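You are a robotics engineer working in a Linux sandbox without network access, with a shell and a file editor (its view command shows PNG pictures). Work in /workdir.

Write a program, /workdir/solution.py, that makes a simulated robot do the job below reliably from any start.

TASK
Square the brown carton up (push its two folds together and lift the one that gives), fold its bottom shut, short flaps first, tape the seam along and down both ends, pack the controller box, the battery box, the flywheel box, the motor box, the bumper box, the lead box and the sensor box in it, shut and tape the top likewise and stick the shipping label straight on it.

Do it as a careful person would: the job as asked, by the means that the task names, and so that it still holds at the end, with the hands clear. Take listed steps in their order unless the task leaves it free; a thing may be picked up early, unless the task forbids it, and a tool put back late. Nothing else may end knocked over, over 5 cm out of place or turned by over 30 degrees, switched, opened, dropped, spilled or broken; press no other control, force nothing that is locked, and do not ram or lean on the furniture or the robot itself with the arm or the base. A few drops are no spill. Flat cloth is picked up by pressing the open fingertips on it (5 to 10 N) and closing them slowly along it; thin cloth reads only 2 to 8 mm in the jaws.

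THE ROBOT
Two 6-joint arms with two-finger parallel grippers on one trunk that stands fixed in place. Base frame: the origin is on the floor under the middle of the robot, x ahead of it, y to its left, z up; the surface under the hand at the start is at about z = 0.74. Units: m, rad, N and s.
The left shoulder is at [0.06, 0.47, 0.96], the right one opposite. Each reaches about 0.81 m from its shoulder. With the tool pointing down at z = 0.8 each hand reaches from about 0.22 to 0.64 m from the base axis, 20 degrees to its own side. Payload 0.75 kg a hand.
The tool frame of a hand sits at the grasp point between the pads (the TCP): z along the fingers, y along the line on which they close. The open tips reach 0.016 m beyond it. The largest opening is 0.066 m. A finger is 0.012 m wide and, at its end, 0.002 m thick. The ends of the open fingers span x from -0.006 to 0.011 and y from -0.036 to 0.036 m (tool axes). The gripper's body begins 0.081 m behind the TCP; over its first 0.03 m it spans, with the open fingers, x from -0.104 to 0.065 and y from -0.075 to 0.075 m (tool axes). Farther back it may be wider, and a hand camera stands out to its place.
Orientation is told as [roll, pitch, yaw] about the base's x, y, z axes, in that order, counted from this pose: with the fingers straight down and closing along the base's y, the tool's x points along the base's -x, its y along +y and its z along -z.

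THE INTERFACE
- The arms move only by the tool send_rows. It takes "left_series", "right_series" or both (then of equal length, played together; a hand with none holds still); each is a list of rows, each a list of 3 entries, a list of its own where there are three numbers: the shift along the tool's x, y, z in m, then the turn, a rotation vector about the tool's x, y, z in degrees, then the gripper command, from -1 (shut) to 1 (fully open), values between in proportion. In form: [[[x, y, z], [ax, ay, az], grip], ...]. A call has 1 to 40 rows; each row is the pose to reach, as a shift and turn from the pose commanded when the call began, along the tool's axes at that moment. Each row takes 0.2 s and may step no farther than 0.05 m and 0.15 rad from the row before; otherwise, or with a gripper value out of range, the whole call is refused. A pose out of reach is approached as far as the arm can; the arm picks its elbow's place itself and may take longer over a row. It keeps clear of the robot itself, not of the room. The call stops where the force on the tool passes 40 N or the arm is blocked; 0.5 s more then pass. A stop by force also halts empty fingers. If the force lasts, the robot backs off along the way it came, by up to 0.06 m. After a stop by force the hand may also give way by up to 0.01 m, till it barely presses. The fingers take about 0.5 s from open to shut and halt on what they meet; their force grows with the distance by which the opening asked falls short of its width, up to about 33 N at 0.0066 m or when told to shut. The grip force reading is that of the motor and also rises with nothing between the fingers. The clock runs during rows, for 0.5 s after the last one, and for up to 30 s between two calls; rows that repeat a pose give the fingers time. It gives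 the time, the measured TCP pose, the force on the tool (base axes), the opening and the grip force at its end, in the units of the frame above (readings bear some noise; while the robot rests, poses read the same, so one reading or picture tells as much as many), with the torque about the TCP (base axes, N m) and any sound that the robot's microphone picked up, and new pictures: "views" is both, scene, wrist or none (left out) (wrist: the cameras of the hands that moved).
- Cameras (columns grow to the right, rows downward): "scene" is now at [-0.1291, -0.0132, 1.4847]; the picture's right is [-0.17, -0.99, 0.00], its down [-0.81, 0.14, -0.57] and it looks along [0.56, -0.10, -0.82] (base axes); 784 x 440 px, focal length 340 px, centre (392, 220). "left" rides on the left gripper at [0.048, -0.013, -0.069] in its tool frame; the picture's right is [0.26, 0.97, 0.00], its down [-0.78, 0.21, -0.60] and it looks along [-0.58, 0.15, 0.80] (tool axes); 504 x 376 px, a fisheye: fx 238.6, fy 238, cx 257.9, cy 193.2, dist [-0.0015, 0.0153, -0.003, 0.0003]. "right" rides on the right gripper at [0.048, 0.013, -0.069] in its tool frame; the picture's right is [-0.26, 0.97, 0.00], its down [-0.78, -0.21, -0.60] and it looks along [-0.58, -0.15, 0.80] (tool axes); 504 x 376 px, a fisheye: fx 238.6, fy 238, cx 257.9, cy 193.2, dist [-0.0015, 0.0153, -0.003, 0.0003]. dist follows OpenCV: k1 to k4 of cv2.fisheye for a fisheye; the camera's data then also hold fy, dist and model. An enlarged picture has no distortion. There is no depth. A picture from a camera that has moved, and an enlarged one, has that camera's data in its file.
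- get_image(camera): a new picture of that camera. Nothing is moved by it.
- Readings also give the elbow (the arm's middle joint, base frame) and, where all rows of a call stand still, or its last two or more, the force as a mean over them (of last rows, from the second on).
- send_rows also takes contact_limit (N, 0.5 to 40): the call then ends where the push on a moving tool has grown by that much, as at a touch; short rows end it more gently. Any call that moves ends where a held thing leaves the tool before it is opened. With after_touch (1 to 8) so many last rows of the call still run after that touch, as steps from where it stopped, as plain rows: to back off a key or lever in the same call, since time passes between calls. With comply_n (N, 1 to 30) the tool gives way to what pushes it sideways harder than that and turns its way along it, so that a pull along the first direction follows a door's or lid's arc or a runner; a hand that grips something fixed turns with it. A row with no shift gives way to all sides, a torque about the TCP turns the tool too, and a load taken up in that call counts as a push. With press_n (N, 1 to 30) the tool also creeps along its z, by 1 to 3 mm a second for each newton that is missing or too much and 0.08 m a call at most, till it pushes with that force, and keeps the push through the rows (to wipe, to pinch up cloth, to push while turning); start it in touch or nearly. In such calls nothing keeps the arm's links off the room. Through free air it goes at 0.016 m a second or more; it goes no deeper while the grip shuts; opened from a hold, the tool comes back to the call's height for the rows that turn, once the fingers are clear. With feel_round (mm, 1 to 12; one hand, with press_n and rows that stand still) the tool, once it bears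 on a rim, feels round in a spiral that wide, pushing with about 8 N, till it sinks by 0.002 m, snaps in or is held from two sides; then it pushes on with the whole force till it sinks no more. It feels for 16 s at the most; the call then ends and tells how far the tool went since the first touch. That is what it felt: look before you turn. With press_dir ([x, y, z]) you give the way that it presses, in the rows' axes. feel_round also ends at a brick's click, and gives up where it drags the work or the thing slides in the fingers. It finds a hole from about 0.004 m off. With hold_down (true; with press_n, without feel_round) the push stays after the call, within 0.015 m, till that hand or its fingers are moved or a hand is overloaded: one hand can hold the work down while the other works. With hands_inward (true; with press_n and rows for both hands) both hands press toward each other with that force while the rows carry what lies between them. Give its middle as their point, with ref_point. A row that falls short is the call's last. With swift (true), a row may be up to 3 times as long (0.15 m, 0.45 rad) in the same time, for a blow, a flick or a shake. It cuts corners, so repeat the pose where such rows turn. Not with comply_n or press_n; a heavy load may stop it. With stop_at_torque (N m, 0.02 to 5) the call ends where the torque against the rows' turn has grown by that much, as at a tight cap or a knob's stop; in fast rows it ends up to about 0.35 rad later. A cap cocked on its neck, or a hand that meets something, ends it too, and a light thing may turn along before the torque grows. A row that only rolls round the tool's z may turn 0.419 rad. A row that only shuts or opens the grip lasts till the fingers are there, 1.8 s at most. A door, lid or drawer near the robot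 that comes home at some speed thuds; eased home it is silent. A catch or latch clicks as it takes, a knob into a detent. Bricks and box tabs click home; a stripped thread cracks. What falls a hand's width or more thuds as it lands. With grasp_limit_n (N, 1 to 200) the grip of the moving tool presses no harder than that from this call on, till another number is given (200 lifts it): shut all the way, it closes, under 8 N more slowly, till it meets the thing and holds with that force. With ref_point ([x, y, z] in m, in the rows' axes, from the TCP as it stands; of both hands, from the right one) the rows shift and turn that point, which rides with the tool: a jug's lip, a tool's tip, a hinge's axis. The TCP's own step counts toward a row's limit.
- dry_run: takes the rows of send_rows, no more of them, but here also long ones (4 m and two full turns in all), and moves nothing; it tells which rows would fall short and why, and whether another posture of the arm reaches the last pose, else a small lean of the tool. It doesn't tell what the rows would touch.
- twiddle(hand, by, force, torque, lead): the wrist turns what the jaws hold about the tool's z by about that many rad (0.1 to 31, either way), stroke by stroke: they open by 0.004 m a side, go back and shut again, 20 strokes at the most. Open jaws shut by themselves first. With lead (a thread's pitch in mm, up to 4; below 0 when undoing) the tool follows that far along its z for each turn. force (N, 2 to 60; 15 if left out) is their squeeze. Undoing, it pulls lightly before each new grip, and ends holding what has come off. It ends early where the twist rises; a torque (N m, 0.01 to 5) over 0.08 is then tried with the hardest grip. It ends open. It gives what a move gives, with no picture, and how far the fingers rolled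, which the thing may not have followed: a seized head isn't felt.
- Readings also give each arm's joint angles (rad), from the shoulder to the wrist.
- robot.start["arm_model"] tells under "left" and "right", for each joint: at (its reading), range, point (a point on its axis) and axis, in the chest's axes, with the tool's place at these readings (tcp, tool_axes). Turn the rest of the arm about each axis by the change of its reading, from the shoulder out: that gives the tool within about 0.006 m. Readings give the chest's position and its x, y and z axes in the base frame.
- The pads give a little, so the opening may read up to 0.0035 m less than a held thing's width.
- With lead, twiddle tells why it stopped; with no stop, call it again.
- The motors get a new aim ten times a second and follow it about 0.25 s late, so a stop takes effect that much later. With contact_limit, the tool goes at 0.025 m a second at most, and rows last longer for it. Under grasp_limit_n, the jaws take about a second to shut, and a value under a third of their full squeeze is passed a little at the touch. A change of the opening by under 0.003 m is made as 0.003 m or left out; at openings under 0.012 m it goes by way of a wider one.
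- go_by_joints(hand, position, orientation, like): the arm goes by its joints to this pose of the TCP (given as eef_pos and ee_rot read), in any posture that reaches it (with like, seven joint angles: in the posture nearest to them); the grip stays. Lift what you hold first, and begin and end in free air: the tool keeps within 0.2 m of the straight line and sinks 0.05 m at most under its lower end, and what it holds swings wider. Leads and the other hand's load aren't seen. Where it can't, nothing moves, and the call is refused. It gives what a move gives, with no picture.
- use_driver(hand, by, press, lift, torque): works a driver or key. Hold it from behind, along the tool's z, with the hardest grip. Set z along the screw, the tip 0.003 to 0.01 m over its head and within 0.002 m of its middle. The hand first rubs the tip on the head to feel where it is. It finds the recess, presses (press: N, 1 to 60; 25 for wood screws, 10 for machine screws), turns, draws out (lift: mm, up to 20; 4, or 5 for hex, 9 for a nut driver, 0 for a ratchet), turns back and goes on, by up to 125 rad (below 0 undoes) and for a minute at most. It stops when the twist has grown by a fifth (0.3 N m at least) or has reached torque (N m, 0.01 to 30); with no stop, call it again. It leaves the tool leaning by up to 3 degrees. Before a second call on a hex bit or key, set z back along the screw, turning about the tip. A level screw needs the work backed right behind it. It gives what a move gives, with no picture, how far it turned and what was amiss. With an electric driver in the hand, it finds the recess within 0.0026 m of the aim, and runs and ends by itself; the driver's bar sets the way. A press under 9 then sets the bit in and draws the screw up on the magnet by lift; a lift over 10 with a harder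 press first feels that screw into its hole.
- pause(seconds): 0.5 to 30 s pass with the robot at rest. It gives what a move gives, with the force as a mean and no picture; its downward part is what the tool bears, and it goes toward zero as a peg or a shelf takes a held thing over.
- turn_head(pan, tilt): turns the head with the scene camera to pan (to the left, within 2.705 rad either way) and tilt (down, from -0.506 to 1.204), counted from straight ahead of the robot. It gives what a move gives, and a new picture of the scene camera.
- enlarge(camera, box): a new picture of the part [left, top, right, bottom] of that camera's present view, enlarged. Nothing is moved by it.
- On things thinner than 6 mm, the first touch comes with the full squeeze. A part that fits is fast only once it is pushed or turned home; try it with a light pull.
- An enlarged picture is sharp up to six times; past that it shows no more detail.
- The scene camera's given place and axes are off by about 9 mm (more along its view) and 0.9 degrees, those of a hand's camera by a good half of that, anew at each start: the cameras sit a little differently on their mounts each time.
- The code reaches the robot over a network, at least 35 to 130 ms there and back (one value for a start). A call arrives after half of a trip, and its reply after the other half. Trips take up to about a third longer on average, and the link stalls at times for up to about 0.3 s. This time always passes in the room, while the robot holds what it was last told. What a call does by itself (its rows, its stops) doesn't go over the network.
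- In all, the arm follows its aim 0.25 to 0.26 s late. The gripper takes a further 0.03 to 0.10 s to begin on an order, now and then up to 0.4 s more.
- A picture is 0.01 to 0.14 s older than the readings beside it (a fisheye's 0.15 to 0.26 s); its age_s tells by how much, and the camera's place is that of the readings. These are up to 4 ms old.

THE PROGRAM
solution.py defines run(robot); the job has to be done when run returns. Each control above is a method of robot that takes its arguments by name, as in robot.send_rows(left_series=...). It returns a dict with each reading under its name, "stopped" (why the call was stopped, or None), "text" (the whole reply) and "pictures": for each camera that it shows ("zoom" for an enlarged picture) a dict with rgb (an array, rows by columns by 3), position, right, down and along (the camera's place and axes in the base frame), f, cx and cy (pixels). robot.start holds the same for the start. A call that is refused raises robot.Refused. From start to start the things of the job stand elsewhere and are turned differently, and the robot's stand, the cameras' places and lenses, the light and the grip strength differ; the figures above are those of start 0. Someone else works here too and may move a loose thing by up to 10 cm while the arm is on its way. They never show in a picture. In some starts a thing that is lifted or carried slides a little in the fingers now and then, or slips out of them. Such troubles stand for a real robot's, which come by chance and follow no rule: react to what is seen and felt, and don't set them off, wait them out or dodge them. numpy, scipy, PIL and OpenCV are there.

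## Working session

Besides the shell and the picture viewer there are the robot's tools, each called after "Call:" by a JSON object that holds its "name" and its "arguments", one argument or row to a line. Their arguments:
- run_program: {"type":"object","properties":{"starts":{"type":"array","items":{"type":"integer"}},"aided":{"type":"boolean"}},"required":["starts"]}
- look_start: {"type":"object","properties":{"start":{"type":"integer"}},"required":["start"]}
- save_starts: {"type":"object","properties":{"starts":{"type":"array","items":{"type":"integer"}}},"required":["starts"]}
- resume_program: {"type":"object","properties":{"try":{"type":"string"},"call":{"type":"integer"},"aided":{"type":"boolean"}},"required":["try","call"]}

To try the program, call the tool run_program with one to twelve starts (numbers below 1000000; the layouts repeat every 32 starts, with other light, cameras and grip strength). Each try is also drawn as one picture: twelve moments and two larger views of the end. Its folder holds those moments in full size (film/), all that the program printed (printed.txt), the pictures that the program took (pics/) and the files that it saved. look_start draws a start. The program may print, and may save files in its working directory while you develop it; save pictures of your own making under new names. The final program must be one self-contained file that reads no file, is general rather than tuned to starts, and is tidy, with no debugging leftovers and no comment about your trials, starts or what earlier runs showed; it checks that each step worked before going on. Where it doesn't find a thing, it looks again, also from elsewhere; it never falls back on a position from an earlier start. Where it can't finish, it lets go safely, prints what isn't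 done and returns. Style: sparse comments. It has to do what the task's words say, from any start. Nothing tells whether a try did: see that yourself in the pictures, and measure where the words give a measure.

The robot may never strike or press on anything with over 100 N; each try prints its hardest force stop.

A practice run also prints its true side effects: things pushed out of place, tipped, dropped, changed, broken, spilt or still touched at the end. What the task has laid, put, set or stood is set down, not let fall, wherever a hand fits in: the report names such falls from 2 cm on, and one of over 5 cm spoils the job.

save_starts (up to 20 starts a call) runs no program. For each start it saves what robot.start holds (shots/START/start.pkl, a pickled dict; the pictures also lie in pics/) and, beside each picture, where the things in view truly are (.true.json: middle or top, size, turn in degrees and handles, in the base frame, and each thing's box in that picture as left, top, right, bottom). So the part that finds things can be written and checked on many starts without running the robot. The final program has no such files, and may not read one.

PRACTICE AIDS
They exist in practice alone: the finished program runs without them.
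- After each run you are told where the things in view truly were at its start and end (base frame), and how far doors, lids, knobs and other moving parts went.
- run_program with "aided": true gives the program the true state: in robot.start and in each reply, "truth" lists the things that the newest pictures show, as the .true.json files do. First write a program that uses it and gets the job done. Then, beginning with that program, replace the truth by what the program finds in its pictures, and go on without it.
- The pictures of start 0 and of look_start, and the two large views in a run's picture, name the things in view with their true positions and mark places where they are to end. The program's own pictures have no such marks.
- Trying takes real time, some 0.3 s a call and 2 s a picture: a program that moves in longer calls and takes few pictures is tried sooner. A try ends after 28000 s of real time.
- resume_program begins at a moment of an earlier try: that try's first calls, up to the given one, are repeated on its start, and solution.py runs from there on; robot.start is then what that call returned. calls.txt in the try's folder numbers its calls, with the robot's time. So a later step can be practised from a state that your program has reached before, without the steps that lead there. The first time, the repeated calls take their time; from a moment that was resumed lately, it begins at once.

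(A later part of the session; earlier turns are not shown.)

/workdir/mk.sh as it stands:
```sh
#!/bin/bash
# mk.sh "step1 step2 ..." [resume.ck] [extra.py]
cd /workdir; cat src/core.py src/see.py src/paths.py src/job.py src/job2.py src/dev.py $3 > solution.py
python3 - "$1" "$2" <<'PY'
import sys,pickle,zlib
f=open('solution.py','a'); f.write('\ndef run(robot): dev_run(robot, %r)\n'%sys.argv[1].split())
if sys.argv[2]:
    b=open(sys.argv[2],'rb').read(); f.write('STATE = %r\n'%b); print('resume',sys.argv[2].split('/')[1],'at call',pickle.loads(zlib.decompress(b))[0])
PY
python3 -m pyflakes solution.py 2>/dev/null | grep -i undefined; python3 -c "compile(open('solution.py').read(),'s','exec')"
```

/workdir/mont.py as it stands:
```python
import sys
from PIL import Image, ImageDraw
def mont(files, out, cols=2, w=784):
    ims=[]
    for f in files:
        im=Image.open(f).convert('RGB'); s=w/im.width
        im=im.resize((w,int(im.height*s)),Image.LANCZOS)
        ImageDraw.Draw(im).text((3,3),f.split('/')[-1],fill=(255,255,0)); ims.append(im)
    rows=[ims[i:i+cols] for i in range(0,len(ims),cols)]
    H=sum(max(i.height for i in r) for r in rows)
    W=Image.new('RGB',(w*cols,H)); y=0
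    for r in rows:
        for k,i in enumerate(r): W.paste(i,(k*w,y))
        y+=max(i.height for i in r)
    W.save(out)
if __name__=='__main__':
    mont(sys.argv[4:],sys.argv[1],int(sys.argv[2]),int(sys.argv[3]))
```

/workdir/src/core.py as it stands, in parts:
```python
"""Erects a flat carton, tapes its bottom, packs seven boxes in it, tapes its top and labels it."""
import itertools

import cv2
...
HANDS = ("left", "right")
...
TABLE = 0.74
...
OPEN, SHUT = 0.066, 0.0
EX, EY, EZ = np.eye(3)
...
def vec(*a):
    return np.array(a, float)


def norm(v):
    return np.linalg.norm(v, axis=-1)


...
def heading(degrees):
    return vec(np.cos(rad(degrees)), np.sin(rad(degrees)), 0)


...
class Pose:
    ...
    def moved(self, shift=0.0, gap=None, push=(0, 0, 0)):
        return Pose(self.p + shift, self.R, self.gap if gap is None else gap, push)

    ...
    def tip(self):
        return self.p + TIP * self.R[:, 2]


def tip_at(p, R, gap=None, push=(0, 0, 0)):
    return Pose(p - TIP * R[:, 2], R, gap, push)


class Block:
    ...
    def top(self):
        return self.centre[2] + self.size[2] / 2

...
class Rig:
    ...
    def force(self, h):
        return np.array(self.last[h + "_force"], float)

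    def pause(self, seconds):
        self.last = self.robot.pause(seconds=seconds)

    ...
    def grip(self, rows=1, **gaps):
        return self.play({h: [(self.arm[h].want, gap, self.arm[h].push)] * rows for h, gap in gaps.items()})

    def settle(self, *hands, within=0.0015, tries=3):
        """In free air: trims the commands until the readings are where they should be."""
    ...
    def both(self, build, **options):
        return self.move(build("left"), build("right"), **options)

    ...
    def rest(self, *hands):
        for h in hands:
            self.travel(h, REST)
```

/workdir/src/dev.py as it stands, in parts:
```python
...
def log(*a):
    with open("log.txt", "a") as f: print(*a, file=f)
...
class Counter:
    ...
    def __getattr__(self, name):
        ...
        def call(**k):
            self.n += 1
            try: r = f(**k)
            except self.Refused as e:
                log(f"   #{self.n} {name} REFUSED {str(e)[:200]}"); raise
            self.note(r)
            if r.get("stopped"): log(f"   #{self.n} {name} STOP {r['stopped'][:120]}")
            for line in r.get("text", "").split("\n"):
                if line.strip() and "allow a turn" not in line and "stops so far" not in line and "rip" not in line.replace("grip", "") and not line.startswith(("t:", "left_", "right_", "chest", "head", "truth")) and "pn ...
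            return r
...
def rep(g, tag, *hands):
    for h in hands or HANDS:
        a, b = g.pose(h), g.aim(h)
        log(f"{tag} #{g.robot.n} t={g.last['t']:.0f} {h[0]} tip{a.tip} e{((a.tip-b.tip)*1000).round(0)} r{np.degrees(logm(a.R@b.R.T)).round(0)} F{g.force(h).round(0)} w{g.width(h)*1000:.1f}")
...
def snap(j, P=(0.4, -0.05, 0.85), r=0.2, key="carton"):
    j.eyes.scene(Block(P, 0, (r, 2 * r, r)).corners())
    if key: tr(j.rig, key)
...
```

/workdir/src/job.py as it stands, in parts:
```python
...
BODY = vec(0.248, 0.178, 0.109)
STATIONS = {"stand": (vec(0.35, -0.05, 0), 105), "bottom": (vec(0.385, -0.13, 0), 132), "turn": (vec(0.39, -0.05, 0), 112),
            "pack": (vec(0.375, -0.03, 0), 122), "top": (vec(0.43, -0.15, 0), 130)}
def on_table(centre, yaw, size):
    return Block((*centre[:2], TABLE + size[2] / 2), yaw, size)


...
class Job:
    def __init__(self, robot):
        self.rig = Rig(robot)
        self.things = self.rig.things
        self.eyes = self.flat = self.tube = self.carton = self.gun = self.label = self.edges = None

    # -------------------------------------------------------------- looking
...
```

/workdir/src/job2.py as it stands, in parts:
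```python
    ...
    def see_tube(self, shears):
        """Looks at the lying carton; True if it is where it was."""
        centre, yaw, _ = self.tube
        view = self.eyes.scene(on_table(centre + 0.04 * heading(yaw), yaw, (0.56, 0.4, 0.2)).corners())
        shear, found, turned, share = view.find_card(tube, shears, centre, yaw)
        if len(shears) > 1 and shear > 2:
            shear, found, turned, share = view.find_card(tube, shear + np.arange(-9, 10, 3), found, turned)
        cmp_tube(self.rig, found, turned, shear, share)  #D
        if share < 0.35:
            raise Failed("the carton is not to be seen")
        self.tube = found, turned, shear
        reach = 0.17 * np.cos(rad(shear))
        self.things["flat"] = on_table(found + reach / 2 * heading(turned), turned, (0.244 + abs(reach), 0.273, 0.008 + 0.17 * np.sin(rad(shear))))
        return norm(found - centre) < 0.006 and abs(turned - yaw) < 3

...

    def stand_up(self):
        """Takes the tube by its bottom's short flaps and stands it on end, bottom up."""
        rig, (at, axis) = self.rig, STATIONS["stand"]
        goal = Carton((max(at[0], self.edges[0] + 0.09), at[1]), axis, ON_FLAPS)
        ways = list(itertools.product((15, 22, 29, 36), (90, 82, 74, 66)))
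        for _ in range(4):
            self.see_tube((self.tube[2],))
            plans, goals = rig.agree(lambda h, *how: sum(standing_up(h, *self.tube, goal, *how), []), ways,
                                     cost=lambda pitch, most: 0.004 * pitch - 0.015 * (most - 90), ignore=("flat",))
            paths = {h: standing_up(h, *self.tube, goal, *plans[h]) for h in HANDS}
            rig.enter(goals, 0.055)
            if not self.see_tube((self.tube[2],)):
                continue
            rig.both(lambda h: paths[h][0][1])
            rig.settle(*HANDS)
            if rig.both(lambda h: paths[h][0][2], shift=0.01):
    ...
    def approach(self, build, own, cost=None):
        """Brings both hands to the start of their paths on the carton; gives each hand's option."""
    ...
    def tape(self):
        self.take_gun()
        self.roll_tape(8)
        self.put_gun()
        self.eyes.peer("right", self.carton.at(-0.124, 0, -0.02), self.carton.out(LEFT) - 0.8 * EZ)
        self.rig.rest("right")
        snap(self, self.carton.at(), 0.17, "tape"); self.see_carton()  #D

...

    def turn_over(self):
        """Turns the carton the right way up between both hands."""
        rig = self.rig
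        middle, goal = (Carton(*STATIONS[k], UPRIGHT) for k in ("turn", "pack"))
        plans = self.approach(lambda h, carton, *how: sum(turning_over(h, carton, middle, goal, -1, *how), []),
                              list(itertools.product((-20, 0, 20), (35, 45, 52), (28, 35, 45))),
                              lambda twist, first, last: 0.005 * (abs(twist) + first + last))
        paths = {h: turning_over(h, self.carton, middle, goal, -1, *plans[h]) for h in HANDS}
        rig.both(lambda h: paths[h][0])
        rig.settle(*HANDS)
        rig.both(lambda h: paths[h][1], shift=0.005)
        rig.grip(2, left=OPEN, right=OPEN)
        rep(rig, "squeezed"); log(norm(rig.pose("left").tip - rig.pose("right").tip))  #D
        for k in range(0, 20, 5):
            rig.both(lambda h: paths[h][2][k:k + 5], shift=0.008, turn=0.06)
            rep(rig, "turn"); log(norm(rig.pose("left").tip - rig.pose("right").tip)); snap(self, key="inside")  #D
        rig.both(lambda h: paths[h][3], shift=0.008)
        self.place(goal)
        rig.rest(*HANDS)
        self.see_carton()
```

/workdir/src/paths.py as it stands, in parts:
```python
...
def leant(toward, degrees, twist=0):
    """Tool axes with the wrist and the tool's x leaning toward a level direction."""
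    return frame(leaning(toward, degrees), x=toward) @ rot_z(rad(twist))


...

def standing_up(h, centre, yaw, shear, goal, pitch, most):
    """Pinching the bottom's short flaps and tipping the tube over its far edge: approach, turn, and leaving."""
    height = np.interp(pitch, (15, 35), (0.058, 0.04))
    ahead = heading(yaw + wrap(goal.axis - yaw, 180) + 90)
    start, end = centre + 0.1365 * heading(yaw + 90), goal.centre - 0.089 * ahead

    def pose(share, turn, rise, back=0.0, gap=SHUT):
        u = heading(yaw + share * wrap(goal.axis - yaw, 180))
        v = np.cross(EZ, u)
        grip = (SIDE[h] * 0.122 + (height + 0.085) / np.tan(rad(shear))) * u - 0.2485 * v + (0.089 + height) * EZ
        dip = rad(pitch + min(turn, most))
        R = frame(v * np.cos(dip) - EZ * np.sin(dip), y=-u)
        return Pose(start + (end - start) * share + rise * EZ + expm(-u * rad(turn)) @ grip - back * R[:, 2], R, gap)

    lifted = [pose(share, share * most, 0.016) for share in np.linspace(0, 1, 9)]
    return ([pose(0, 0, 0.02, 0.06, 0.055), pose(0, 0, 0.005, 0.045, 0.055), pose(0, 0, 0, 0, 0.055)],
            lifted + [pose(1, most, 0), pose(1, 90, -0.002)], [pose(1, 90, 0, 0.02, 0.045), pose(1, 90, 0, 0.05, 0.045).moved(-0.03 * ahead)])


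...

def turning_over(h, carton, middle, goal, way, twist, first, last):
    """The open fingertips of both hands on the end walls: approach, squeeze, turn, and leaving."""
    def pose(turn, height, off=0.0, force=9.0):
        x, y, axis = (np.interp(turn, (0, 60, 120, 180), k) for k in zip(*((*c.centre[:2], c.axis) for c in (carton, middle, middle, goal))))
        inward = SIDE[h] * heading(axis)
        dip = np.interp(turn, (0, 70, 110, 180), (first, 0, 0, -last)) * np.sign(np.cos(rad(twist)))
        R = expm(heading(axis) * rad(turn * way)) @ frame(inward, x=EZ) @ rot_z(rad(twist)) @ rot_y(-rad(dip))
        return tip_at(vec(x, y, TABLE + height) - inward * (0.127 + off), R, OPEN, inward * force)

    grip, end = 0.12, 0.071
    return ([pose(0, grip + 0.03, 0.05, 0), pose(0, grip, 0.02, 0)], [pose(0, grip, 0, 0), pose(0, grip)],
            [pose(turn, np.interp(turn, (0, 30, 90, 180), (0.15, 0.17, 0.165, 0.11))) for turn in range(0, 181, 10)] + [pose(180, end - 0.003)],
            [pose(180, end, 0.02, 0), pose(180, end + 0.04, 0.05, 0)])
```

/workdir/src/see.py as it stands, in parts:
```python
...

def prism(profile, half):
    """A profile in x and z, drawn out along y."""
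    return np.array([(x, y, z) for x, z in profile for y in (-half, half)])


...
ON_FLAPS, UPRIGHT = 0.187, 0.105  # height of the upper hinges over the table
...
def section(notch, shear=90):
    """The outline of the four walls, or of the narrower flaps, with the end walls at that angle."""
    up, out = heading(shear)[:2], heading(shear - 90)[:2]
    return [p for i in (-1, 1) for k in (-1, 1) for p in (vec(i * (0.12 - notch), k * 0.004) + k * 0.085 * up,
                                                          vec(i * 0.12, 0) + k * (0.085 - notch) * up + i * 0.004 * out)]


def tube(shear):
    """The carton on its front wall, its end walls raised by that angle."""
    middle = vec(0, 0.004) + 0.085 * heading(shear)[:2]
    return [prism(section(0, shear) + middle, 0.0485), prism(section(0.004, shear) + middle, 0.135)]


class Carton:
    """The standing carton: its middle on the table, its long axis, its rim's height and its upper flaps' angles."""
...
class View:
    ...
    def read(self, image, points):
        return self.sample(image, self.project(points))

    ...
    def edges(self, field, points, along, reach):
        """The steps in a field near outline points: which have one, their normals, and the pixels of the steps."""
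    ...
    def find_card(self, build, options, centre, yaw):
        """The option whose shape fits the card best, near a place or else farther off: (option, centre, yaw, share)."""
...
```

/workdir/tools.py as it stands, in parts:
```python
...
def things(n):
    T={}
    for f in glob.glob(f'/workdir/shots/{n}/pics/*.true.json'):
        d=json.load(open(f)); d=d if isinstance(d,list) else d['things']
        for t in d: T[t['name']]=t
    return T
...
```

```bash
cd /workdir && ./l.sh 1 40; cat l.sh
```

```text
== runs/065_start0
   gun share 0.85 (array([8., 0.]), 3)
gun #257 t=606 r tip[ 0.422 -0.436  0.753] e[ 4. -0.  1.] r[ 0. -0. -0.] F[-2. -1.  2.] w21.8
  #265 aim[-136.   -0.  -56.] read[-133.   -2.  -57.] true[-136.    0.  -52.] psi136 F[-5. -3. -6.] w21.7  []
  #266 aim[-125.   -0.  -56.] read[-123.    0.  -59.] true[-136.    2.  -65.] psi131 F[-11.  -3.  -4.] w22.5  []
  #267 aim[-125.   -0.   -6.] read[-122.    2.  -14.] true[-135.    1.  -21.] psi130 F[-6.  0. -7.] w22.6  ['heard: rip']
  #268 aim[-138.   -0.   12.] read[-137.   -1.   10.] true[-140.    0.   13.] psi130 F[ 1.  0. -6.] w21.8  []
  #269 aim[-124.   -0.   24.] read[-119.   -0.   21.] true[-122.    1.   25.] psi123 F[-4. -3. -4.] w21.8  []
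  #270 aim[-116.    0.    5.] read[-109.    1.    2.] true[-105.    3.   14.] psi123 F[-3. -2.  2.] w22.1  ['heard: rip']
  #271 aim[-20.  -0.   5.] read[-12.   3.   3.] true[-0.  6. 15.] psi106 F[-2. -2.  6.] w22.4 ripripriprip ['heard: rip, rip, rip, rip, rip']
steady #273 t=649 l tip[ 0.431 -0.084  0.937] e[0. 2. 0.] r[-0.  1.  0.] F[ 2. -0. 30.] w0.0
swivel [29. 30. 30. 30. 30. 31. 31. 32.]
  #276 aim[-40.  -0.  16.] read[-34.   2.  12.] true[-27.   4.  17.] psi62 F[ 2. -3.  2.] w21.7  []
  #277 aim[-40.   0.   5.] read[-42.  -1.   8.] true[-43.   5.  16.] psi57 F[ 1. -2. 13.] w22.1  ['heard: rip']
  #279 aim[116.   0.   5.] read[113.   2.   0.] true[108.   6.  17.] psi39 F[-5.  2.  2.] w22.6 ripripripriprip ['heard: rip, rip, rip, rip, rip, ript: 669.5']
  #280 aim[135.   0.  20.] read[140.   5.  13.] true[149.   8.  16.] psi38 F[-4.  3. -5.] w21.7  ['heard: rip']
  #281 aim[148.   0.   6.] read[153.   4.  -1.] true[161.   8.   1.] psi32 F[-5.  3. -4.] w21.7  []
  #282 aim[142.  -0. -10.] read[145.   6. -18.] true[153.   9. -15.] psi29 F[-0.  0. -2.] w21.7  []
  #283 aim[125.  -0. -10.] read[125.   5. -22.] true[140.   8. -28.] psi31 F[ 9. -4. -5.] w22.4  ['heard: rip']
  #284 aim[125.   0. -58.] read[122.   5. -68.] true[141.   8. -75.] psi32 F[ 5.  1. -2.] w22.4  ['heard: rip']
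  #285 aim[160.  -0. -52.] read[166.   4. -61.] true[186.   9. -67.] psi39 F[-5.  2. -4.] w22.4  []
  #286 aim[180.   0.  -0.] read[187.   7. -11.] true[205.   9. -13.] psi51 F[-0. -1. -6.] w22.4  []
   #287 send_rows: heard: snap
  #287 aim[150.   0. 100.] read[159.   5.  90.] true[174.   6.  94.] psi65 F[ 1. -1. -6.] w22.0  ['heard: snap']
   #293 go_by_joints REFUSED it found no way there; nothing moved
   jump [  35.    3.  112.   71.   17. -118.] [  24.   -1.  127.   99.    1. -111.]
   T red tape gun:[0.464, -0.43, 0.769] y-11.0 t0
   carton [ 0.388 -0.135] 137 (90, 90, 90, 90) share 0.70 err [13. -4.] 2 tilt None bb90 bw92 fb90 ft2 lb91 lw88 rb94 rw88
CK tape #310 t=743
DONE
#!/bin/bash
# l.sh [n runs] [lines] : logs of the last n runs
cd /workdir; for R in $(ls -d runs/* | tail -${1:-1}); do echo "== $R"; cut -c1-${W:-190} $R/log.txt | grep -Ev "${X:-^$}" | grep -E "${G:-.}" | tail -${2:-60}; done
```

```bash
cd /workdir && sed -i 's/log(f"   #{self.n} {name} REFUSED {str(e)\[:200\]}"); raise/self.n -= 1; log(f"   #{self.n} {name} REFUSED {str(e)[:200]}"); raise/' src/dev.py && python3 - <<'E'
import pickle,zlib
f='runs/065_start0/tape.ck'; n,*r=pickle.loads(zlib.decompress(open(f,'rb').read())); open(f,'wb').write(zlib.compress(pickle.dumps((309,*r))))
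E
./mk.sh "tape turn_over" runs/065_start0/tape.ck
```

```text
resume 065_start0 at call 309
```

Call:
{"name": "resume_program", "arguments": {
  "try": "065_start0",
  "call": 309,
  "aided": true
}}

```text
start 0: the program ran to its end; ended at 793 s after 28 calls; force stops 0; side effects: none; picture: runs/066_start0/film.png
truly, at the start (base frame, m): controller box middle [0.504, 0.351, 0.752], turned -90.0 degrees; brown carton inside top [0.357, -0.026, 0.828], turned -94.0 degrees; battery box middle [0.346, 0.275, 0.756], turned 169.0 degrees; flywheel box middle [0.573, -0.086, 0.75], turned 89.0 degrees; motor box middle [0.469, 0.225, 0.759], turned -131.0 degrees; bumper box middle [0.613, 0.326, 0.754], turned -10.0 degrees; lead box middle [0.589, -0.2, 0.753], turned 131.0 degrees; sensor box middle [0.63, 0.07, 0.751], turned 156.0 degrees; shipping label middle [0.682, -0.331, 0.815], turned -88.0 degrees; brown carton front bottom flap middle [0.308, -0.022, 0.742], turned to 0.0 degrees (shut 90.0, open 0.0); brown carton back bottom flap middle [0.295, -0.191, 0.752], turned to 0.0 degrees (shut 90.0, open 0.0); brown carton left bottom flap middle [0.315, 0.013, 0.749], turned to 0.0 degrees (shut 90.0, open 0.0); brown carton back wall middle [0.388, -0.199, 0.752], turned to 178.0 degrees (shut 90.0, open 0.0); brown carton left wall middle [0.404, 0.006, 0.749], turned to 2.0 degrees (shut 90.0, open 0.0); brown carton left top flap middle [0.494, -0.001, 0.749], turned to 0.0 degrees (shut 90.0, open 0.0); brown carton front top flap middle [0.495, -0.037, 0.742], turned to 0.0 degrees (shut 90.0, open 0.0)
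truly, at the end (base frame, m): brown carton middle [0.286, -0.092, 0.876], turned -55.0 degrees; controller box middle [0.504, 0.351, 0.752], turned -90.0 degrees; brown carton inside top [0.357, -0.042, 0.921], turned -55.0 degrees; battery box middle [0.346, 0.275, 0.756], turned 169.0 degrees; flywheel box middle [0.415, 0.418, 0.75], turned -90.0 degrees; motor box middle [0.324, 0.418, 0.759], turned 91.0 degrees; bumper box middle [0.613, 0.326, 0.754], turned -10.0 degrees; lead box middle [0.383, 0.343, 0.753], turned 180.0 degrees; sensor box middle [0.63, 0.07, 0.751], turned 156.0 degrees; shipping label middle [0.682, -0.331, 0.815], turned -88.0 degrees; red tape gun middle [0.464, -0.43, 0.769], turned -11.0 degrees
truly, parts that move: brown carton front bottom flap turns from 90 (shut) to 0 (open) degrees: 0 at the start, 0 to 90.4 on the way, 90.1 at the end; brown carton back bottom flap turns from 90 (shut) to 0 (open) degrees: 0 at the start, 0 to 90.4 on the way, 90.2 at the end; brown carton left bottom flap turns from 90 (shut) to 0 (open) degrees: 0 at the start, 0 to 91.5 on the way, 90 at the end; brown carton back wall turns from 90 (shut) to 0 (open) degrees: 178 at the start, 92 to 178 on the way, 92 at the end; brown carton left wall turns from 90 (shut) to 0 (open) degrees: 2 at the start, 2 to 88 on the way, 88 at the end; brown carton left top flap turns from 90 (shut) to 0 (open) degrees: 0 at the start, 0 to 0.8 on the way, 0.8 at the end; brown carton front top flap turns from 90 (shut) to 0 (open) degrees: 0 at the start, 0 to 1.9 on the way, 1.9 at the end; brown carton right bottom flap turns from 90 (shut) to 0 (open) degrees: 93.8 at the start, 93.2 to 93.8 on the way, 93.2 at the end
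```

```bash
cd /workdir && ./l.sh 1 40
```

```text
== runs/066_start0
   carton [ 0.382 -0.132] 136 (90, 90, 90, 90) share 0.78 err [ 7. -1.] 1 tilt None bb90 bw92 fb90 ft2 lb91 lw88 rb94 rw88
agree 1.44 {'left': (0, 45, 35), 'right': (0, 45, 28)}
   carton [ 0.382 -0.131] 136 (90, 90, 90, 90) share 0.75 err [ 7. -0.] 1 tilt None bb90 bw92 fb90 ft2 lb91 lw88 rb94 rw88
squeezed #323 t=760 l tip[ 0.29  -0.044  0.864] e[-1. -2.  4.] r[-1.  0. -0.] F[-11.  12.  -0.] w66.0
squeezed #323 t=760 r tip[ 0.474 -0.226  0.857] e[ 1. -6. -3.] r[-0. -0. -0.] F[14. -9. -0.] w66.0
0.2588049711809594
turn #324 t=765 l tip[0.326 0.033 0.91 ] e[ 1. -0.  1.] r[-0.  0.  0.] F[-3.  4.  2.] w66.0
turn #324 t=765 r tip[ 0.45  -0.187  0.91 ] e[-1.  1.  1.] r[ 0. -0.  0.] F[ 4. -5.  3.] w65.9
0.2520593718783633
   T 
turn #326 t=770 l tip[0.345 0.065 0.911] e[ 3. -2.  6.] r[-1. -0. -0.] F[-5.  7.  6.] w65.4
turn #326 t=770 r tip[ 0.434 -0.164  0.905] e[-3.  4.  0.] r[-0. -0.  1.] F[ 2. -7.  1.] w65.9
0.24610204060112614
   T 
turn #328 t=774 l tip[0.334 0.072 0.875] e[4. 0. 1.] r[ 0. -0.  0.] F[ 1.  2. -2.] w66.0
turn #328 t=774 r tip[ 0.437 -0.155  0.875] e[-3.  3.  0.] r[-0. -0.  1.] F[-3. -5.  3.] w66.0
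0.2488528548608884
   T 
turn #330 t=779 l tip[0.315 0.069 0.829] e[ 8. -8. 21.] r[-3. -2.  1.] F[-10.  15.  18.] w65.9
turn #330 t=779 r tip[ 0.443 -0.138  0.806] e[ 1. -1. -2.] r[-0. -0.  0.] F[  1. -10.  -1.] w66.0
0.24506623457170526
   T 
   carton [ 0.366 -0.045] 124 (0, 0, 0, 0) share 0.63 err [ 9. -3.] -1 tilt None bb90 bw92 fb90 ft2 lb90 lw88 rb93 rw88
CK turn_over #337 t=793
DONE
```

```bash
cd /workdir && ls runs/066_start0/pics/ | grep png; python3 mont.py pics/m.png 3 520 runs/066_start0/pics/*zoom.png
```

```text
357_zoom.png
358_zoom.png
367_zoom.png
374_zoom.png
376_zoom.png
378_zoom.png
380_zoom.png
387_zoom.png
```

View /workdir/pics/m.png

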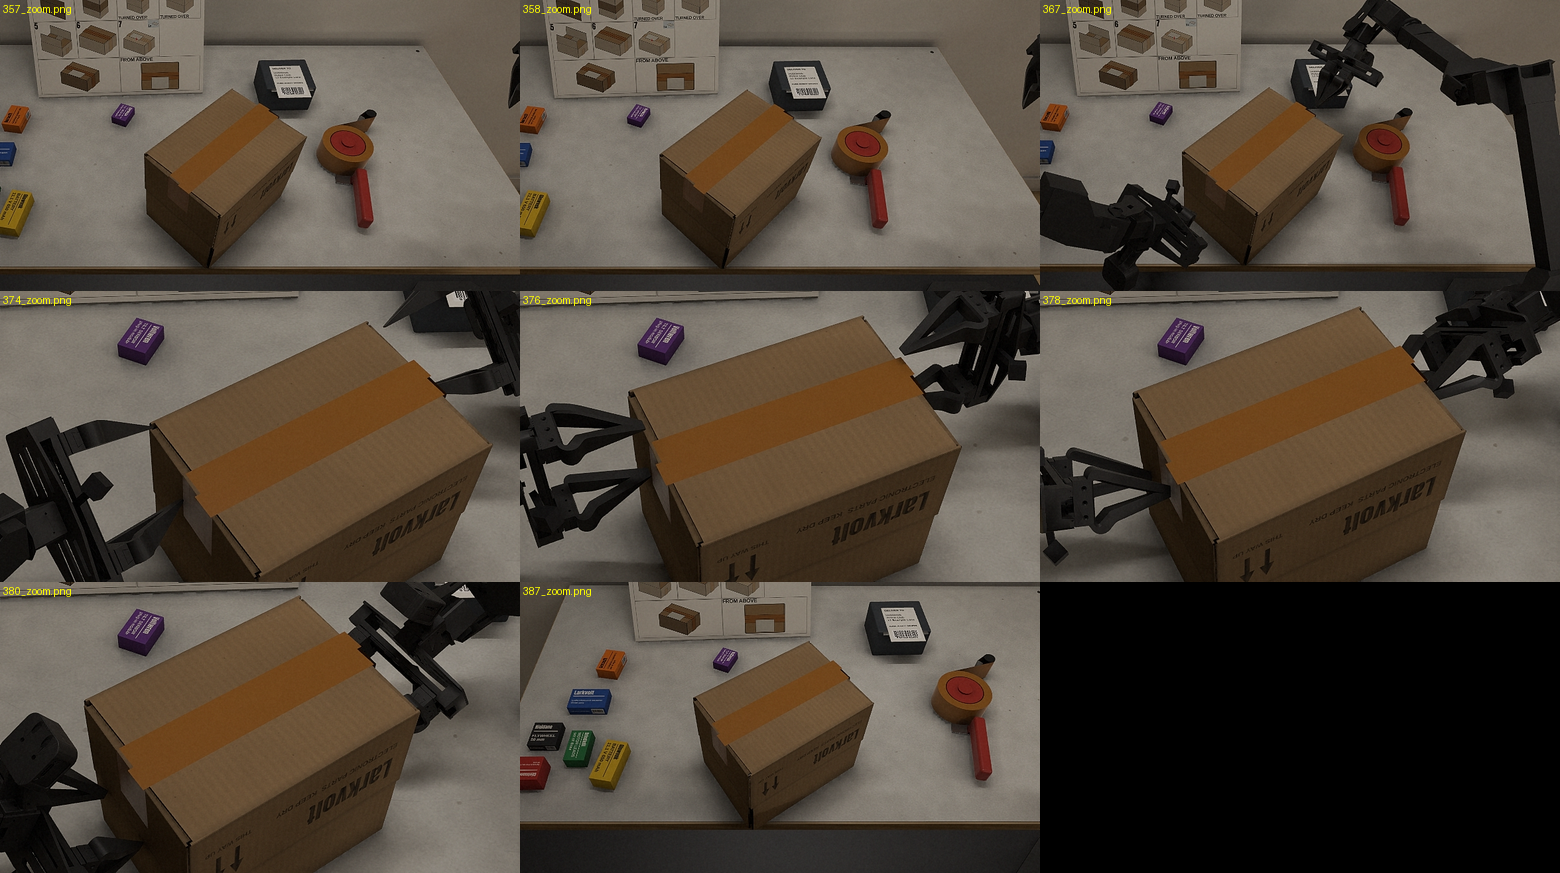

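```bash
cd /workdir && python3 - <<'E'
s=open('src/paths.py').read()
s=s.replace("def pose(turn, height, off=0.0, force=9.0):","def pose(turn, height, off=0.0, force=FORCE):")
s=s.replace("        return tip_at(vec(x, y, TABLE + height) - inward * (0.127 + off), R, OPEN, inward * force)",
"        proud = max(k * R[:, 0] @ inward for k in (-0.006, 0.011))\n        return tip_at(vec(x, y, TABLE + height) - inward * (0.124 + proud + off), R, GAP, inward * force)")
s=s.replace("def turning_over","FORCE, GAP = 16.0, SHUT\ndef turning_over")
open('src/paths.py','w').write(s)
s=open('src/job2.py').read()
s=s.replace("        rig.grip(2, left=OPEN, right=OPEN)\n","        rig.grip(2, left=GAP, right=GAP)\n")
open('src/job2.py','w').write(s)
E
./mk.sh "tape turn_over" runs/065_start0/tape.ck
```

```text
resume 065_start0 at call 309
```

Call:
{"name": "resume_program", "arguments": {
  "try": "065_start0",
  "call": 309
}}

```text
start 0: the program ran to its end; ended at 793 s after 25 calls; force stops 0; side effects: none; picture: runs/067_start0/film.png
truly, at the start (base frame, m): controller box middle [0.504, 0.351, 0.752], turned -90.0 degrees; brown carton inside top [0.357, -0.026, 0.828], turned -94.0 degrees; battery box middle [0.346, 0.275, 0.756], turned 169.0 degrees; flywheel box middle [0.573, -0.086, 0.75], turned 89.0 degrees; motor box middle [0.469, 0.225, 0.759], turned -131.0 degrees; bumper box middle [0.613, 0.326, 0.754], turned -10.0 degrees; lead box middle [0.589, -0.2, 0.753], turned 131.0 degrees; sensor box middle [0.63, 0.07, 0.751], turned 156.0 degrees; shipping label middle [0.682, -0.331, 0.815], turned -88.0 degrees; brown carton front bottom flap middle [0.308, -0.022, 0.742], turned to 0.0 degrees (shut 90.0, open 0.0);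 brown carton back bottom flap middle [0.295, -0.191, 0.752], turned to 0.0 degrees (shut 90.0, open 0.0); brown carton left bottom flap middle [0.315, 0.013, 0.749], turned to 0.0 degrees (shut 90.0, open 0.0); brown carton back wall middle [0.388, -0.199, 0.752], turned to 178.0 degrees (shut 90.0, open 0.0); brown carton left wall middle [0.404, 0.006, 0.749], turned to 2.0 degrees (shut 90.0, open 0.0); brown carton left top flap middle [0.494, -0.001, 0.749], turned to 0.0 degrees (shut 90.0, open 0.0); brown carton front top flap middle [0.495, -0.037, 0.742], turned to 0.0 degrees (shut 90.0, open 0.0)
truly, at the end (base frame, m): brown carton middle [0.269, -0.103, 0.876], turned -55.0 degrees; controller box middle [0.504, 0.351, 0.752], turned -90.0 degrees; brown carton inside top [0.34, -0.053, 0.921], turned -55.0 degrees; battery box middle [0.346, 0.275, 0.756], turned 169.0 degrees; flywheel box middle [0.415, 0.418, 0.75], turned -90.0 degrees; motor box middle [0.324, 0.418, 0.759], turned 91.0 degrees; bumper box middle [0.613, 0.326, 0.754], turned -10.0 degrees; lead box middle [0.383, 0.343, 0.753], turned 180.0 degrees; sensor box middle [0.63, 0.07, 0.751], turned 156.0 degrees; shipping label middle [0.682, -0.331, 0.815], turned -88.0 degrees; red tape gun middle [0.464, -0.43, 0.769], turned -11.0 degrees
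truly, parts that move: brown carton front bottom flap turns from 90 (shut) to 0 (open) degrees: 0 at the start, 0 to 90.2 on the way, 90.1 at the end; brown carton back bottom flap turns from 90 (shut) to 0 (open) degrees: 0 at the start, 0 to 90.4 on the way, 90.2 at the end; brown carton left bottom flap turns from 90 (shut) to 0 (open) degrees: 0 at the start, 0 to 91.1 on the way, 90 at the end; brown carton back wall turns from 90 (shut) to 0 (open) degrees: 178 at the start, 92 to 178 on the way, 92 at the end; brown carton left wall turns from 90 (shut) to 0 (open) degrees: 2 at the start, 2 to 88 on the way, 88 at the end; brown carton left top flap turns from 90 (shut) to 0 (open) degrees: 0 at the start, 0 to 2 on the way, 1.4 at the end; brown carton front top flap turns from 90 (shut) to 0 (open) degrees: 0 at the start, 0 to 0 on the way, 0 at the end; brown carton right wall turns from 90 (shut) to 0 (open) degrees: 88 at the start, 88 to 88 on the way, 88 at the end
```

```bash
cd /workdir && ./l.sh 1 40; python3 mont.py pics/m.png 3 420 $(ls runs/067_start0/pics/*zoom.png | tail -5)
```

```text
== runs/067_start0
   carton [ 0.383 -0.132] 136 (90, 90, 90, 90) share 0.77 err [ 8. -1.] 1 tilt None bb90 bw92 fb90 ft2 lb91 lw88 rb94 rw88
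agree 1.44 {'left': (0, 45, 35), 'right': (0, 45, 28)}
   carton [ 0.382 -0.132] 136 (90, 90, 90, 90) share 0.77 err [ 7. -1.] 1 tilt None bb90 bw92 fb90 ft2 lb91 lw88 rb94 rw88
squeezed #320 t=760 l tip[ 0.29  -0.043  0.868] e[ 2. -4.  8.] r[-1. -0. -0.] F[-12.  12.  -1.] w0.0
squeezed #320 t=760 r tip[ 0.473 -0.224  0.855] e[-4. -0. -5.] r[-0.  1.  0.] F[ 13. -11.  -1.] w0.0
0.257262436113979
turn #321 t=765 l tip[0.323 0.029 0.912] e[-1. -4.  3.] r[-1.  0. -0.] F[-5.  8.  2.] w0.0
turn #321 t=765 r tip[ 0.451 -0.189  0.909] e[-0. -1. -1.] r[-0.  0. -0.] F[  7. -10.   1.] w0.0
0.252553363767867
   T 
turn #323 t=770 l tip[0.342 0.06  0.913] e[-1. -5.  8.] r[-1. -1. -1.] F[-9. 15.  4.] w0.0
turn #323 t=770 r tip[ 0.44  -0.167  0.912] e[ 4. -2.  7.] r[ 0. -0. -0.] F[  5. -13.   8.] w0.0
0.2473980688950468
   T 
turn #325 t=774 l tip[0.335 0.066 0.885] e[ 4. -4. 10.] r[-1. -1. -0.] F[-1.  9.  2.] w0.0
turn #325 t=774 r tip[ 0.441 -0.158  0.881] e[ 3. -1.  7.] r[ 1. -1.  0.] F[  3. -13.   8.] w0.0
0.24780327014592618
   T 
turn #327 t=779 l tip[0.313 0.07  0.828] e[ 6. -8. 20.] r[-2. -1.  0.] F[-16.  28.  22.] w0.0
turn #327 t=779 r tip[ 0.451 -0.136  0.827] e[ 8.  1. 19.] r[ 2. -2. -0.] F[  6. -19.  17.] w0.0
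0.24755667604201695
   T 
   carton [ 0.348 -0.057] 126 (0, 0, 0, 0) share 0.63 err [-27.  74.] -9 tilt None bb90 bw92 fb90 ft2 lb91 lw88 rb94 rw88
CK turn_over #334 t=793
DONE
```

View /workdir/pics/m.png

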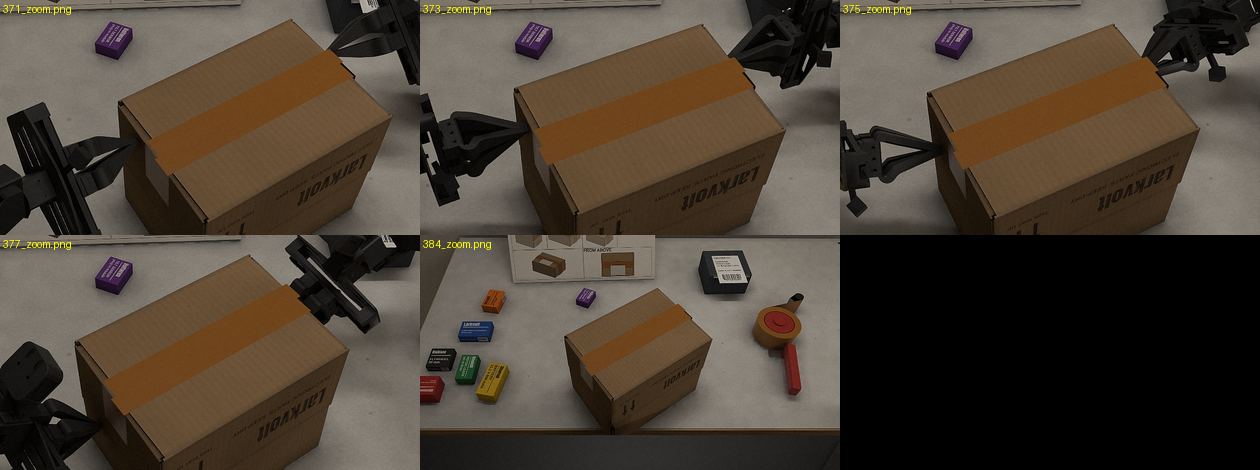

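```bash
cd /workdir && python3 - <<'E'
s=open('src/paths.py').read()
i=s.index('FORCE, GAP = ')
s=s[:i]+'''def laying_down(h, carton, centre, axis, lean, skew):
    """Fingertips on the end walls, beside the near wall: lifted there, the carton tips over by its own weight."""
    start = carton.at(0, 0.065) * (1, 1, 0)

    def pose(share, height, off=0.0, force=14.0):
        outward = carton.axis + share * (axis - carton.axis) + 180 * (h == "right")
        R = leant(heading(outward + skew), lean)
        at = start + share * (centre - start) * (1, 1, 0) + (TABLE + height) * EZ
        return tip_at(at + (0.127 + off) * heading(outward), R, SHUT, -force * heading(outward))

    return ([pose(0, 0.17, 0.045, 0), pose(0, 0.138, 0.02, 0)], [pose(0, 0.138, 0, 0), pose(0, 0.138)],
            [pose(0, 0.16), pose(0.15, 0.195), pose(0.4, 0.222), pose(0.7, 0.225), pose(1, 0.222)],
            [pose(1, 0.151), pose(1, 0.153, 0.02, 0), pose(1, 0.2, 0.045, 0)])
'''
s=s.replace('''def standing_up(h, centre, yaw, shear, goal, pitch, most):
    """Pinching the bottom's short flaps and tipping the tube over its far edge: approach, turn, and leaving."""''','''def standing_up(h, centre, yaw, shear, far, goal, pitch, most):
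    """Pinching the near short flaps and tipping the lying carton over its far edge: approach, turn, and leaving."""''')
s=s.replace("start, end = centre + 0.1365 * heading(yaw + 90)","start, end = centre + far * heading(yaw + 90)")
s=s.replace("- 0.2485 * v +","- (far + 0.112) * v +")
open('src/paths.py','w').write(s)
s=open('src/see.py').read()
s=s.replace('''def prism(profile, half):
    """A profile in x and z, drawn out along y."""
    return np.array([(x, y, z) for x, z in profile for y in (-half, half)])''','''def prism(profile, near, far=None):
    """A profile in x and z, drawn out along y."""
    return np.array([(x, y, z) for x, z in profile for y in (-near, far or near)])''')
s=s.replace('''def tube(shear):
    """The carton on its front wall, its end walls raised by that angle."""''','''def tube(shear, far):
    """The lying carton, its end walls raised by that angle; `far` is how far it reaches beyond its walls' middle."""''')
s=s.replace("prism(section(0.004, shear) + middle, 0.135)]","prism(section(0.004, shear) + middle, 0.135, far)]")
open('src/see.py','w').write(s)
s=open('src/job.py').read()
s=s.replace('"turn": (vec(0.39, -0.05, 0), 112)','"turn": (vec(0.42, -0.06, 0), 100)')
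s=s.replace("self.gun = self.label = self.edges = None","self.gun = self.label = self.edges = None\n        self.far = 0.1365")
open('src/job.py','w').write(s)
s=open('src/job2.py').read()
s=s.replace("view.find_card(tube, shears, centre, yaw)","view.find_card(shape, shears, centre, yaw)").replace("view.find_card(tube, shear + np","view.find_card(shape, shear + np")
s=s.replace("        centre, yaw, _ = self.tube\n        view =","        (centre, yaw, _), shape = self.tube, functools.partial(tube, far=self.far)\n        view =")
s=s.replace('''    def stand_up(self):
        """Takes the tube by its bottom's short flaps and stands it on end, bottom up."""
        rig, (at, axis) = self.rig, STATIONS["stand"]
        goal = Carton((max(at[0], self.edges[0] + 0.09), at[1]), axis, ON_FLAPS)''','''    def stand_up(self, station="stand", rim=ON_FLAPS):
        """Takes the lying carton by its near short flaps and stands it up, with these on top."""
        rig, (at, axis) = self.rig, STATIONS[station]
        goal = Carton((max(at[0], self.edges[0] + 0.09), at[1]), axis, rim)''')
s=s.replace("*self.tube, goal,","*self.tube, self.far, goal,")
i=s.index("    def turn_over")
s=s[:i]+'''    def lay_down(self):
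        """Lays the carton on its side, with its open top toward the robot."""
        rig, (at, axis) = self.rig, STATIONS["turn"]
        plans = self.approach(lambda h, carton, *how: sum(laying_down(h, carton, at, axis, *how), []),
                              list(itertools.product((35, 45, 55), (-20, 0, 20))), lambda lean, skew: 0.005 * (abs(skew) - lean))
        paths = {h: laying_down(h, self.carton, at, axis, *plans[h]) for h in HANDS}
        rig.both(lambda h: paths[h][0])
        rig.settle(*HANDS)
        rig.both(lambda h: paths[h][1], shift=0.005)
        rep(rig, "squeezed"); log(norm(rig.pose("left").tip - rig.pose("right").tip))  #D
        rig.both(lambda h: paths[h][2], shift=0.006)
        rig.pause(2)
        rep(rig, "hang"); log(norm(rig.pose("left").tip - rig.pose("right").tip)); snap(self, key="inside")  #D
        rig.both(lambda h: paths[h][3], shift=0.006)
        del self.things["carton"]
        self.tube, self.far = (vec(*at[:2], TABLE), axis - 180, 90), 0.0525
        self.things["flat"] = on_table(at, axis, (0.248, 0.273, 0.178))
        rig.rest(*HANDS)

    def turn_over(self):
        self.stand_up("pack", UPRIGHT)
'''
open('src/job2.py','w').write(s)
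s=open('src/core.py').read()
s=s.replace("import itertools\n","import functools\nimport itertools\n")
open('src/core.py','w').write(s)
E
./mk.sh "tape lay_down turn_over" runs/065_start0/tape.ck
```

```text
resume 065_start0 at call 309
```

Call:
{"name": "resume_program", "arguments": {
  "try": "065_start0",
  "call": 309,
  "aided": true
}}

```text
start 0: the program ran to its end; ended at 795 s after 18 calls; force stops 0; side effects: none; picture: runs/068_start0/film.png
truly, at the start (base frame, m): controller box middle [0.504, 0.351, 0.752], turned -90.0 degrees; brown carton inside top [0.357, -0.026, 0.828], turned -94.0 degrees; battery box middle [0.346, 0.275, 0.756], turned 169.0 degrees; flywheel box middle [0.573, -0.086, 0.75], turned 89.0 degrees; motor box middle [0.469, 0.225, 0.759], turned -131.0 degrees; bumper box middle [0.613, 0.326, 0.754], turned -10.0 degrees; lead box middle [0.589, -0.2, 0.753], turned 131.0 degrees; sensor box middle [0.63, 0.07, 0.751], turned 156.0 degrees; shipping label middle [0.682, -0.331, 0.815], turned -88.0 degrees; brown carton front bottom flap middle [0.308, -0.022, 0.742], turned to 0.0 degrees (shut 90.0, open 0.0); brown carton back bottom flap middle [0.295, -0.191, 0.752], turned to 0.0 degrees (shut 90.0, open 0.0); brown carton left bottom flap middle [0.315, 0.013, 0.749], turned to 0.0 degrees (shut 90.0, open 0.0); brown carton back wall middle [0.388, -0.199, 0.752], turned to 178.0 degrees (shut 90.0, open 0.0); brown carton left wall middle [0.404, 0.006, 0.749], turned to 2.0 degrees (shut 90.0, open 0.0); brown carton left top flap middle [0.494, -0.001, 0.749], turned to 0.0 degrees (shut 90.0, open 0.0); brown carton front top flap middle [0.495, -0.037, 0.742], turned to 0.0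 degrees (shut 90.0, open 0.0)
truly, at the end (base frame, m): brown carton middle [0.304, -0.191, 0.876], turned -46.0 degrees; controller box middle [0.504, 0.351, 0.752], turned -90.0 degrees; brown carton inside top [0.367, -0.131, 0.921], turned -46.0 degrees; battery box middle [0.346, 0.275, 0.756], turned 169.0 degrees; flywheel box middle [0.415, 0.418, 0.75], turned -90.0 degrees; motor box middle [0.324, 0.418, 0.759], turned 91.0 degrees; bumper box middle [0.613, 0.326, 0.754], turned -10.0 degrees; lead box middle [0.383, 0.343, 0.753], turned 180.0 degrees; sensor box middle [0.63, 0.07, 0.751], turned 156.0 degrees; shipping label middle [0.682, -0.331, 0.815], turned -88.0 degrees; red tape gun middle [0.464, -0.43, 0.769], turned -11.0 degrees; brown carton right wall middle [0.453, -0.221, 0.876], turned to 88.0 degrees (shut 90.0, open 0.0); brown carton right bottom flap middle [0.424, -0.189, 0.92], turned to 93.8 degrees (shut 90.0, open 0.0); brown carton front bottom flap middle [0.336, -0.161, 0.927], turned to 90.1 degrees (shut 90.0, open 0.0)
truly, parts that move: brown carton front bottom flap turns from 90 (shut) to 0 (open) degrees: 0 at the start, 0 to 90.2 on the way, 90.1 at the end; brown carton back bottom flap turns from 90 (shut) to 0 (open) degrees: 0 at the start, 0 to 90.4 on the way, 90.4 at the end; brown carton left bottom flap turns from 90 (shut) to 0 (open) degrees: 0 at the start, 0 to 91.1 on the way, 90.8 at the end; brown carton back wall turns from 90 (shut) to 0 (open) degrees: 178 at the start, 92 to 178 on the way, 92 at the end; brown carton left wall turns from 90 (shut) to 0 (open) degrees: 2 at the start, 2 to 88 on the way, 88 at the end; brown carton left top flap turns from 90 (shut) to 0 (open) degrees: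 0 at the start, 0 to 0 on the way, 0 at the end; brown carton front top flap turns from 90 (shut) to 0 (open) degrees: 0 at the start, 0 to 0 on the way, 0 at the end; brown carton right wall turns from 90 (shut) to 0 (open) degrees: 88 at the start, 88 to 88 on the way, 88 at the end
```

```bash
cd /workdir && ./l.sh 1 40; python3 mont.py pics/m.png 3 420 $(ls runs/068_start0/pics/*zoom.png | tail -4)
```

```text
== runs/068_start0
   carton [ 0.383 -0.132] 136 (90, 90, 90, 90) share 0.75 err [ 8. -1.] 1 tilt None bb90 bw92 fb90 ft2 lb91 lw88 rb94 rw88
agree 2.1 {'left': (45, 0), 'right': (55, 0)}
   carton [ 0.381 -0.13 ] 136 (90, 90, 90, 90) share 0.78 err [6. 1.] 1 tilt None bb90 bw92 fb90 ft2 lb91 lw88 rb94 rw88
squeezed #319 t=764 l tip[ 0.245 -0.09   0.884] e[ 0. -2.  6.] r[-0. -0. -1.] F[-10.  12.  -1.] w0.0
squeezed #319 t=764 r tip[ 0.422 -0.265  0.873] e[-4.  1. -5.] r[-0.  1.  0.] F[12. -9.  0.] w0.0
0.24876184643138324
hang #322 t=778 l tip[0.393 0.056 0.969] e[-5. -9.  7.] r[-1. -0. -1.] F[-2.  2.  0.] w0.0
hang #322 t=778 r tip[ 0.433 -0.173  0.959] e[-9. 12. -3.] r[0. 1. 1.] F[ 4.  1. -2.] w0.0
0.2329074420137205
   T 
CK lay_down #326 t=795
   tube [ 0.413 -0.107] -41 shear 90 share 0.54 err [13. -7.] 5 88.0 88.0
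FAIL     ~~~~~~~~~~~~~^^^^^^^^^^^^^^^^^
  File "solution.py", line 1445, in stand_up
    plans, goals = rig.agree(lambda h, *how: sum(standing_up(h, *self.tube, self.far, goal, *how), []), ways,
                   ~~~~~~~~~^^^^^^^^^^^^^^^^^^^^^^^^^^^^^^^^^^^^^^^^^^^^^^^^^^^^^^^^^^^^^^^^^^^^^^^^^^^^^^^^^
                             cost=lambda pitch, most: 0.004 * pitch - 0.015 * (most - 90), ignore=("flat",))
                             ^^^^^^^^^^^^^^^^^^^^^^^^^^^^^^^^^^^^^^^^^^^^^^^^^^^^^^^^^^^^^^^^^^^^^^^^^^^^^^^
  File "solution.py", line 510, in agree
    raise Failed("the two hands find no posture for their work")
<run_path>.Failed: the two hands find no posture for their work
```

View /workdir/pics/m.png

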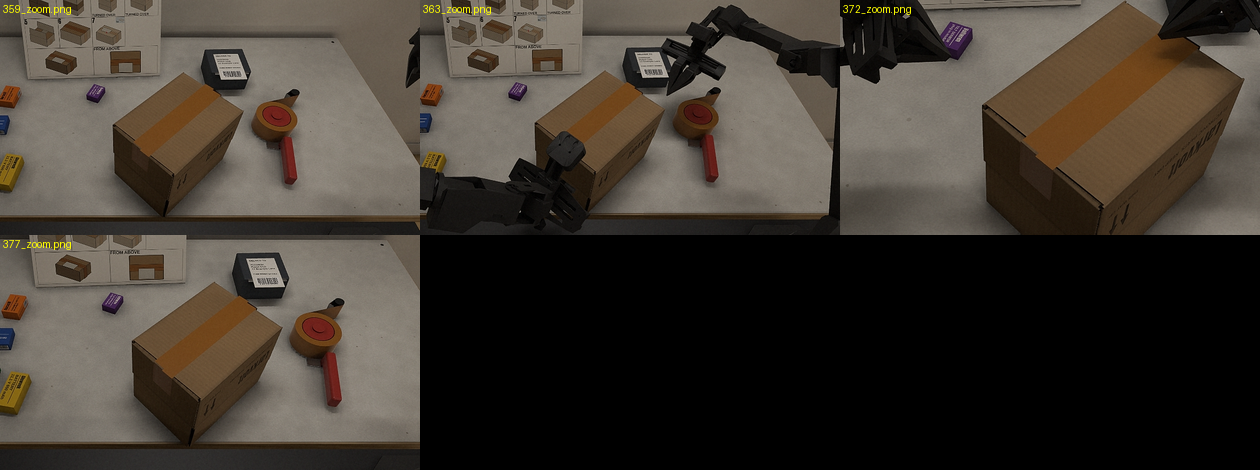

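```bash
cd /workdir && cat > /tmp/x.py <<'E'
def probe(self):
    rig, (at, axis) = self.rig, STATIONS["turn"]
    plans = self.approach(lambda h, carton, *how: sum(laying_down(h, carton, at, axis, *how), []), [(50,0)])
    paths = {h: laying_down(h, self.carton, at, axis, *plans[h]) for h in HANDS}
    rig.both(lambda h: paths[h][0]); rig.settle(*HANDS)
    rig.both(lambda h: paths[h][1], shift=0.005)
    for k in range(0,36,5):
        rig.both(lambda h: paths[h][1][-1].moved(k*.001*EZ,push=paths[h][1][-1].push), shift=0.002)
        snap(self,self.carton.at(),.15,key=None); t=rig.robot.truth.get("brown carton",{})
        log(k,[ (round(rig.pose(h).tip[2]-TABLE,4),rig.force(h).round()) for h in HANDS], norm(rig.pose("left").tip - rig.pose("right").tip).round(4), t.get("centre"),t.get("tilt"),t.get("yaw"))
E
./mk.sh "tape probe" runs/065_start0/tape.ck /tmp/x.py
```

```text
resume 065_start0 at call 309
```

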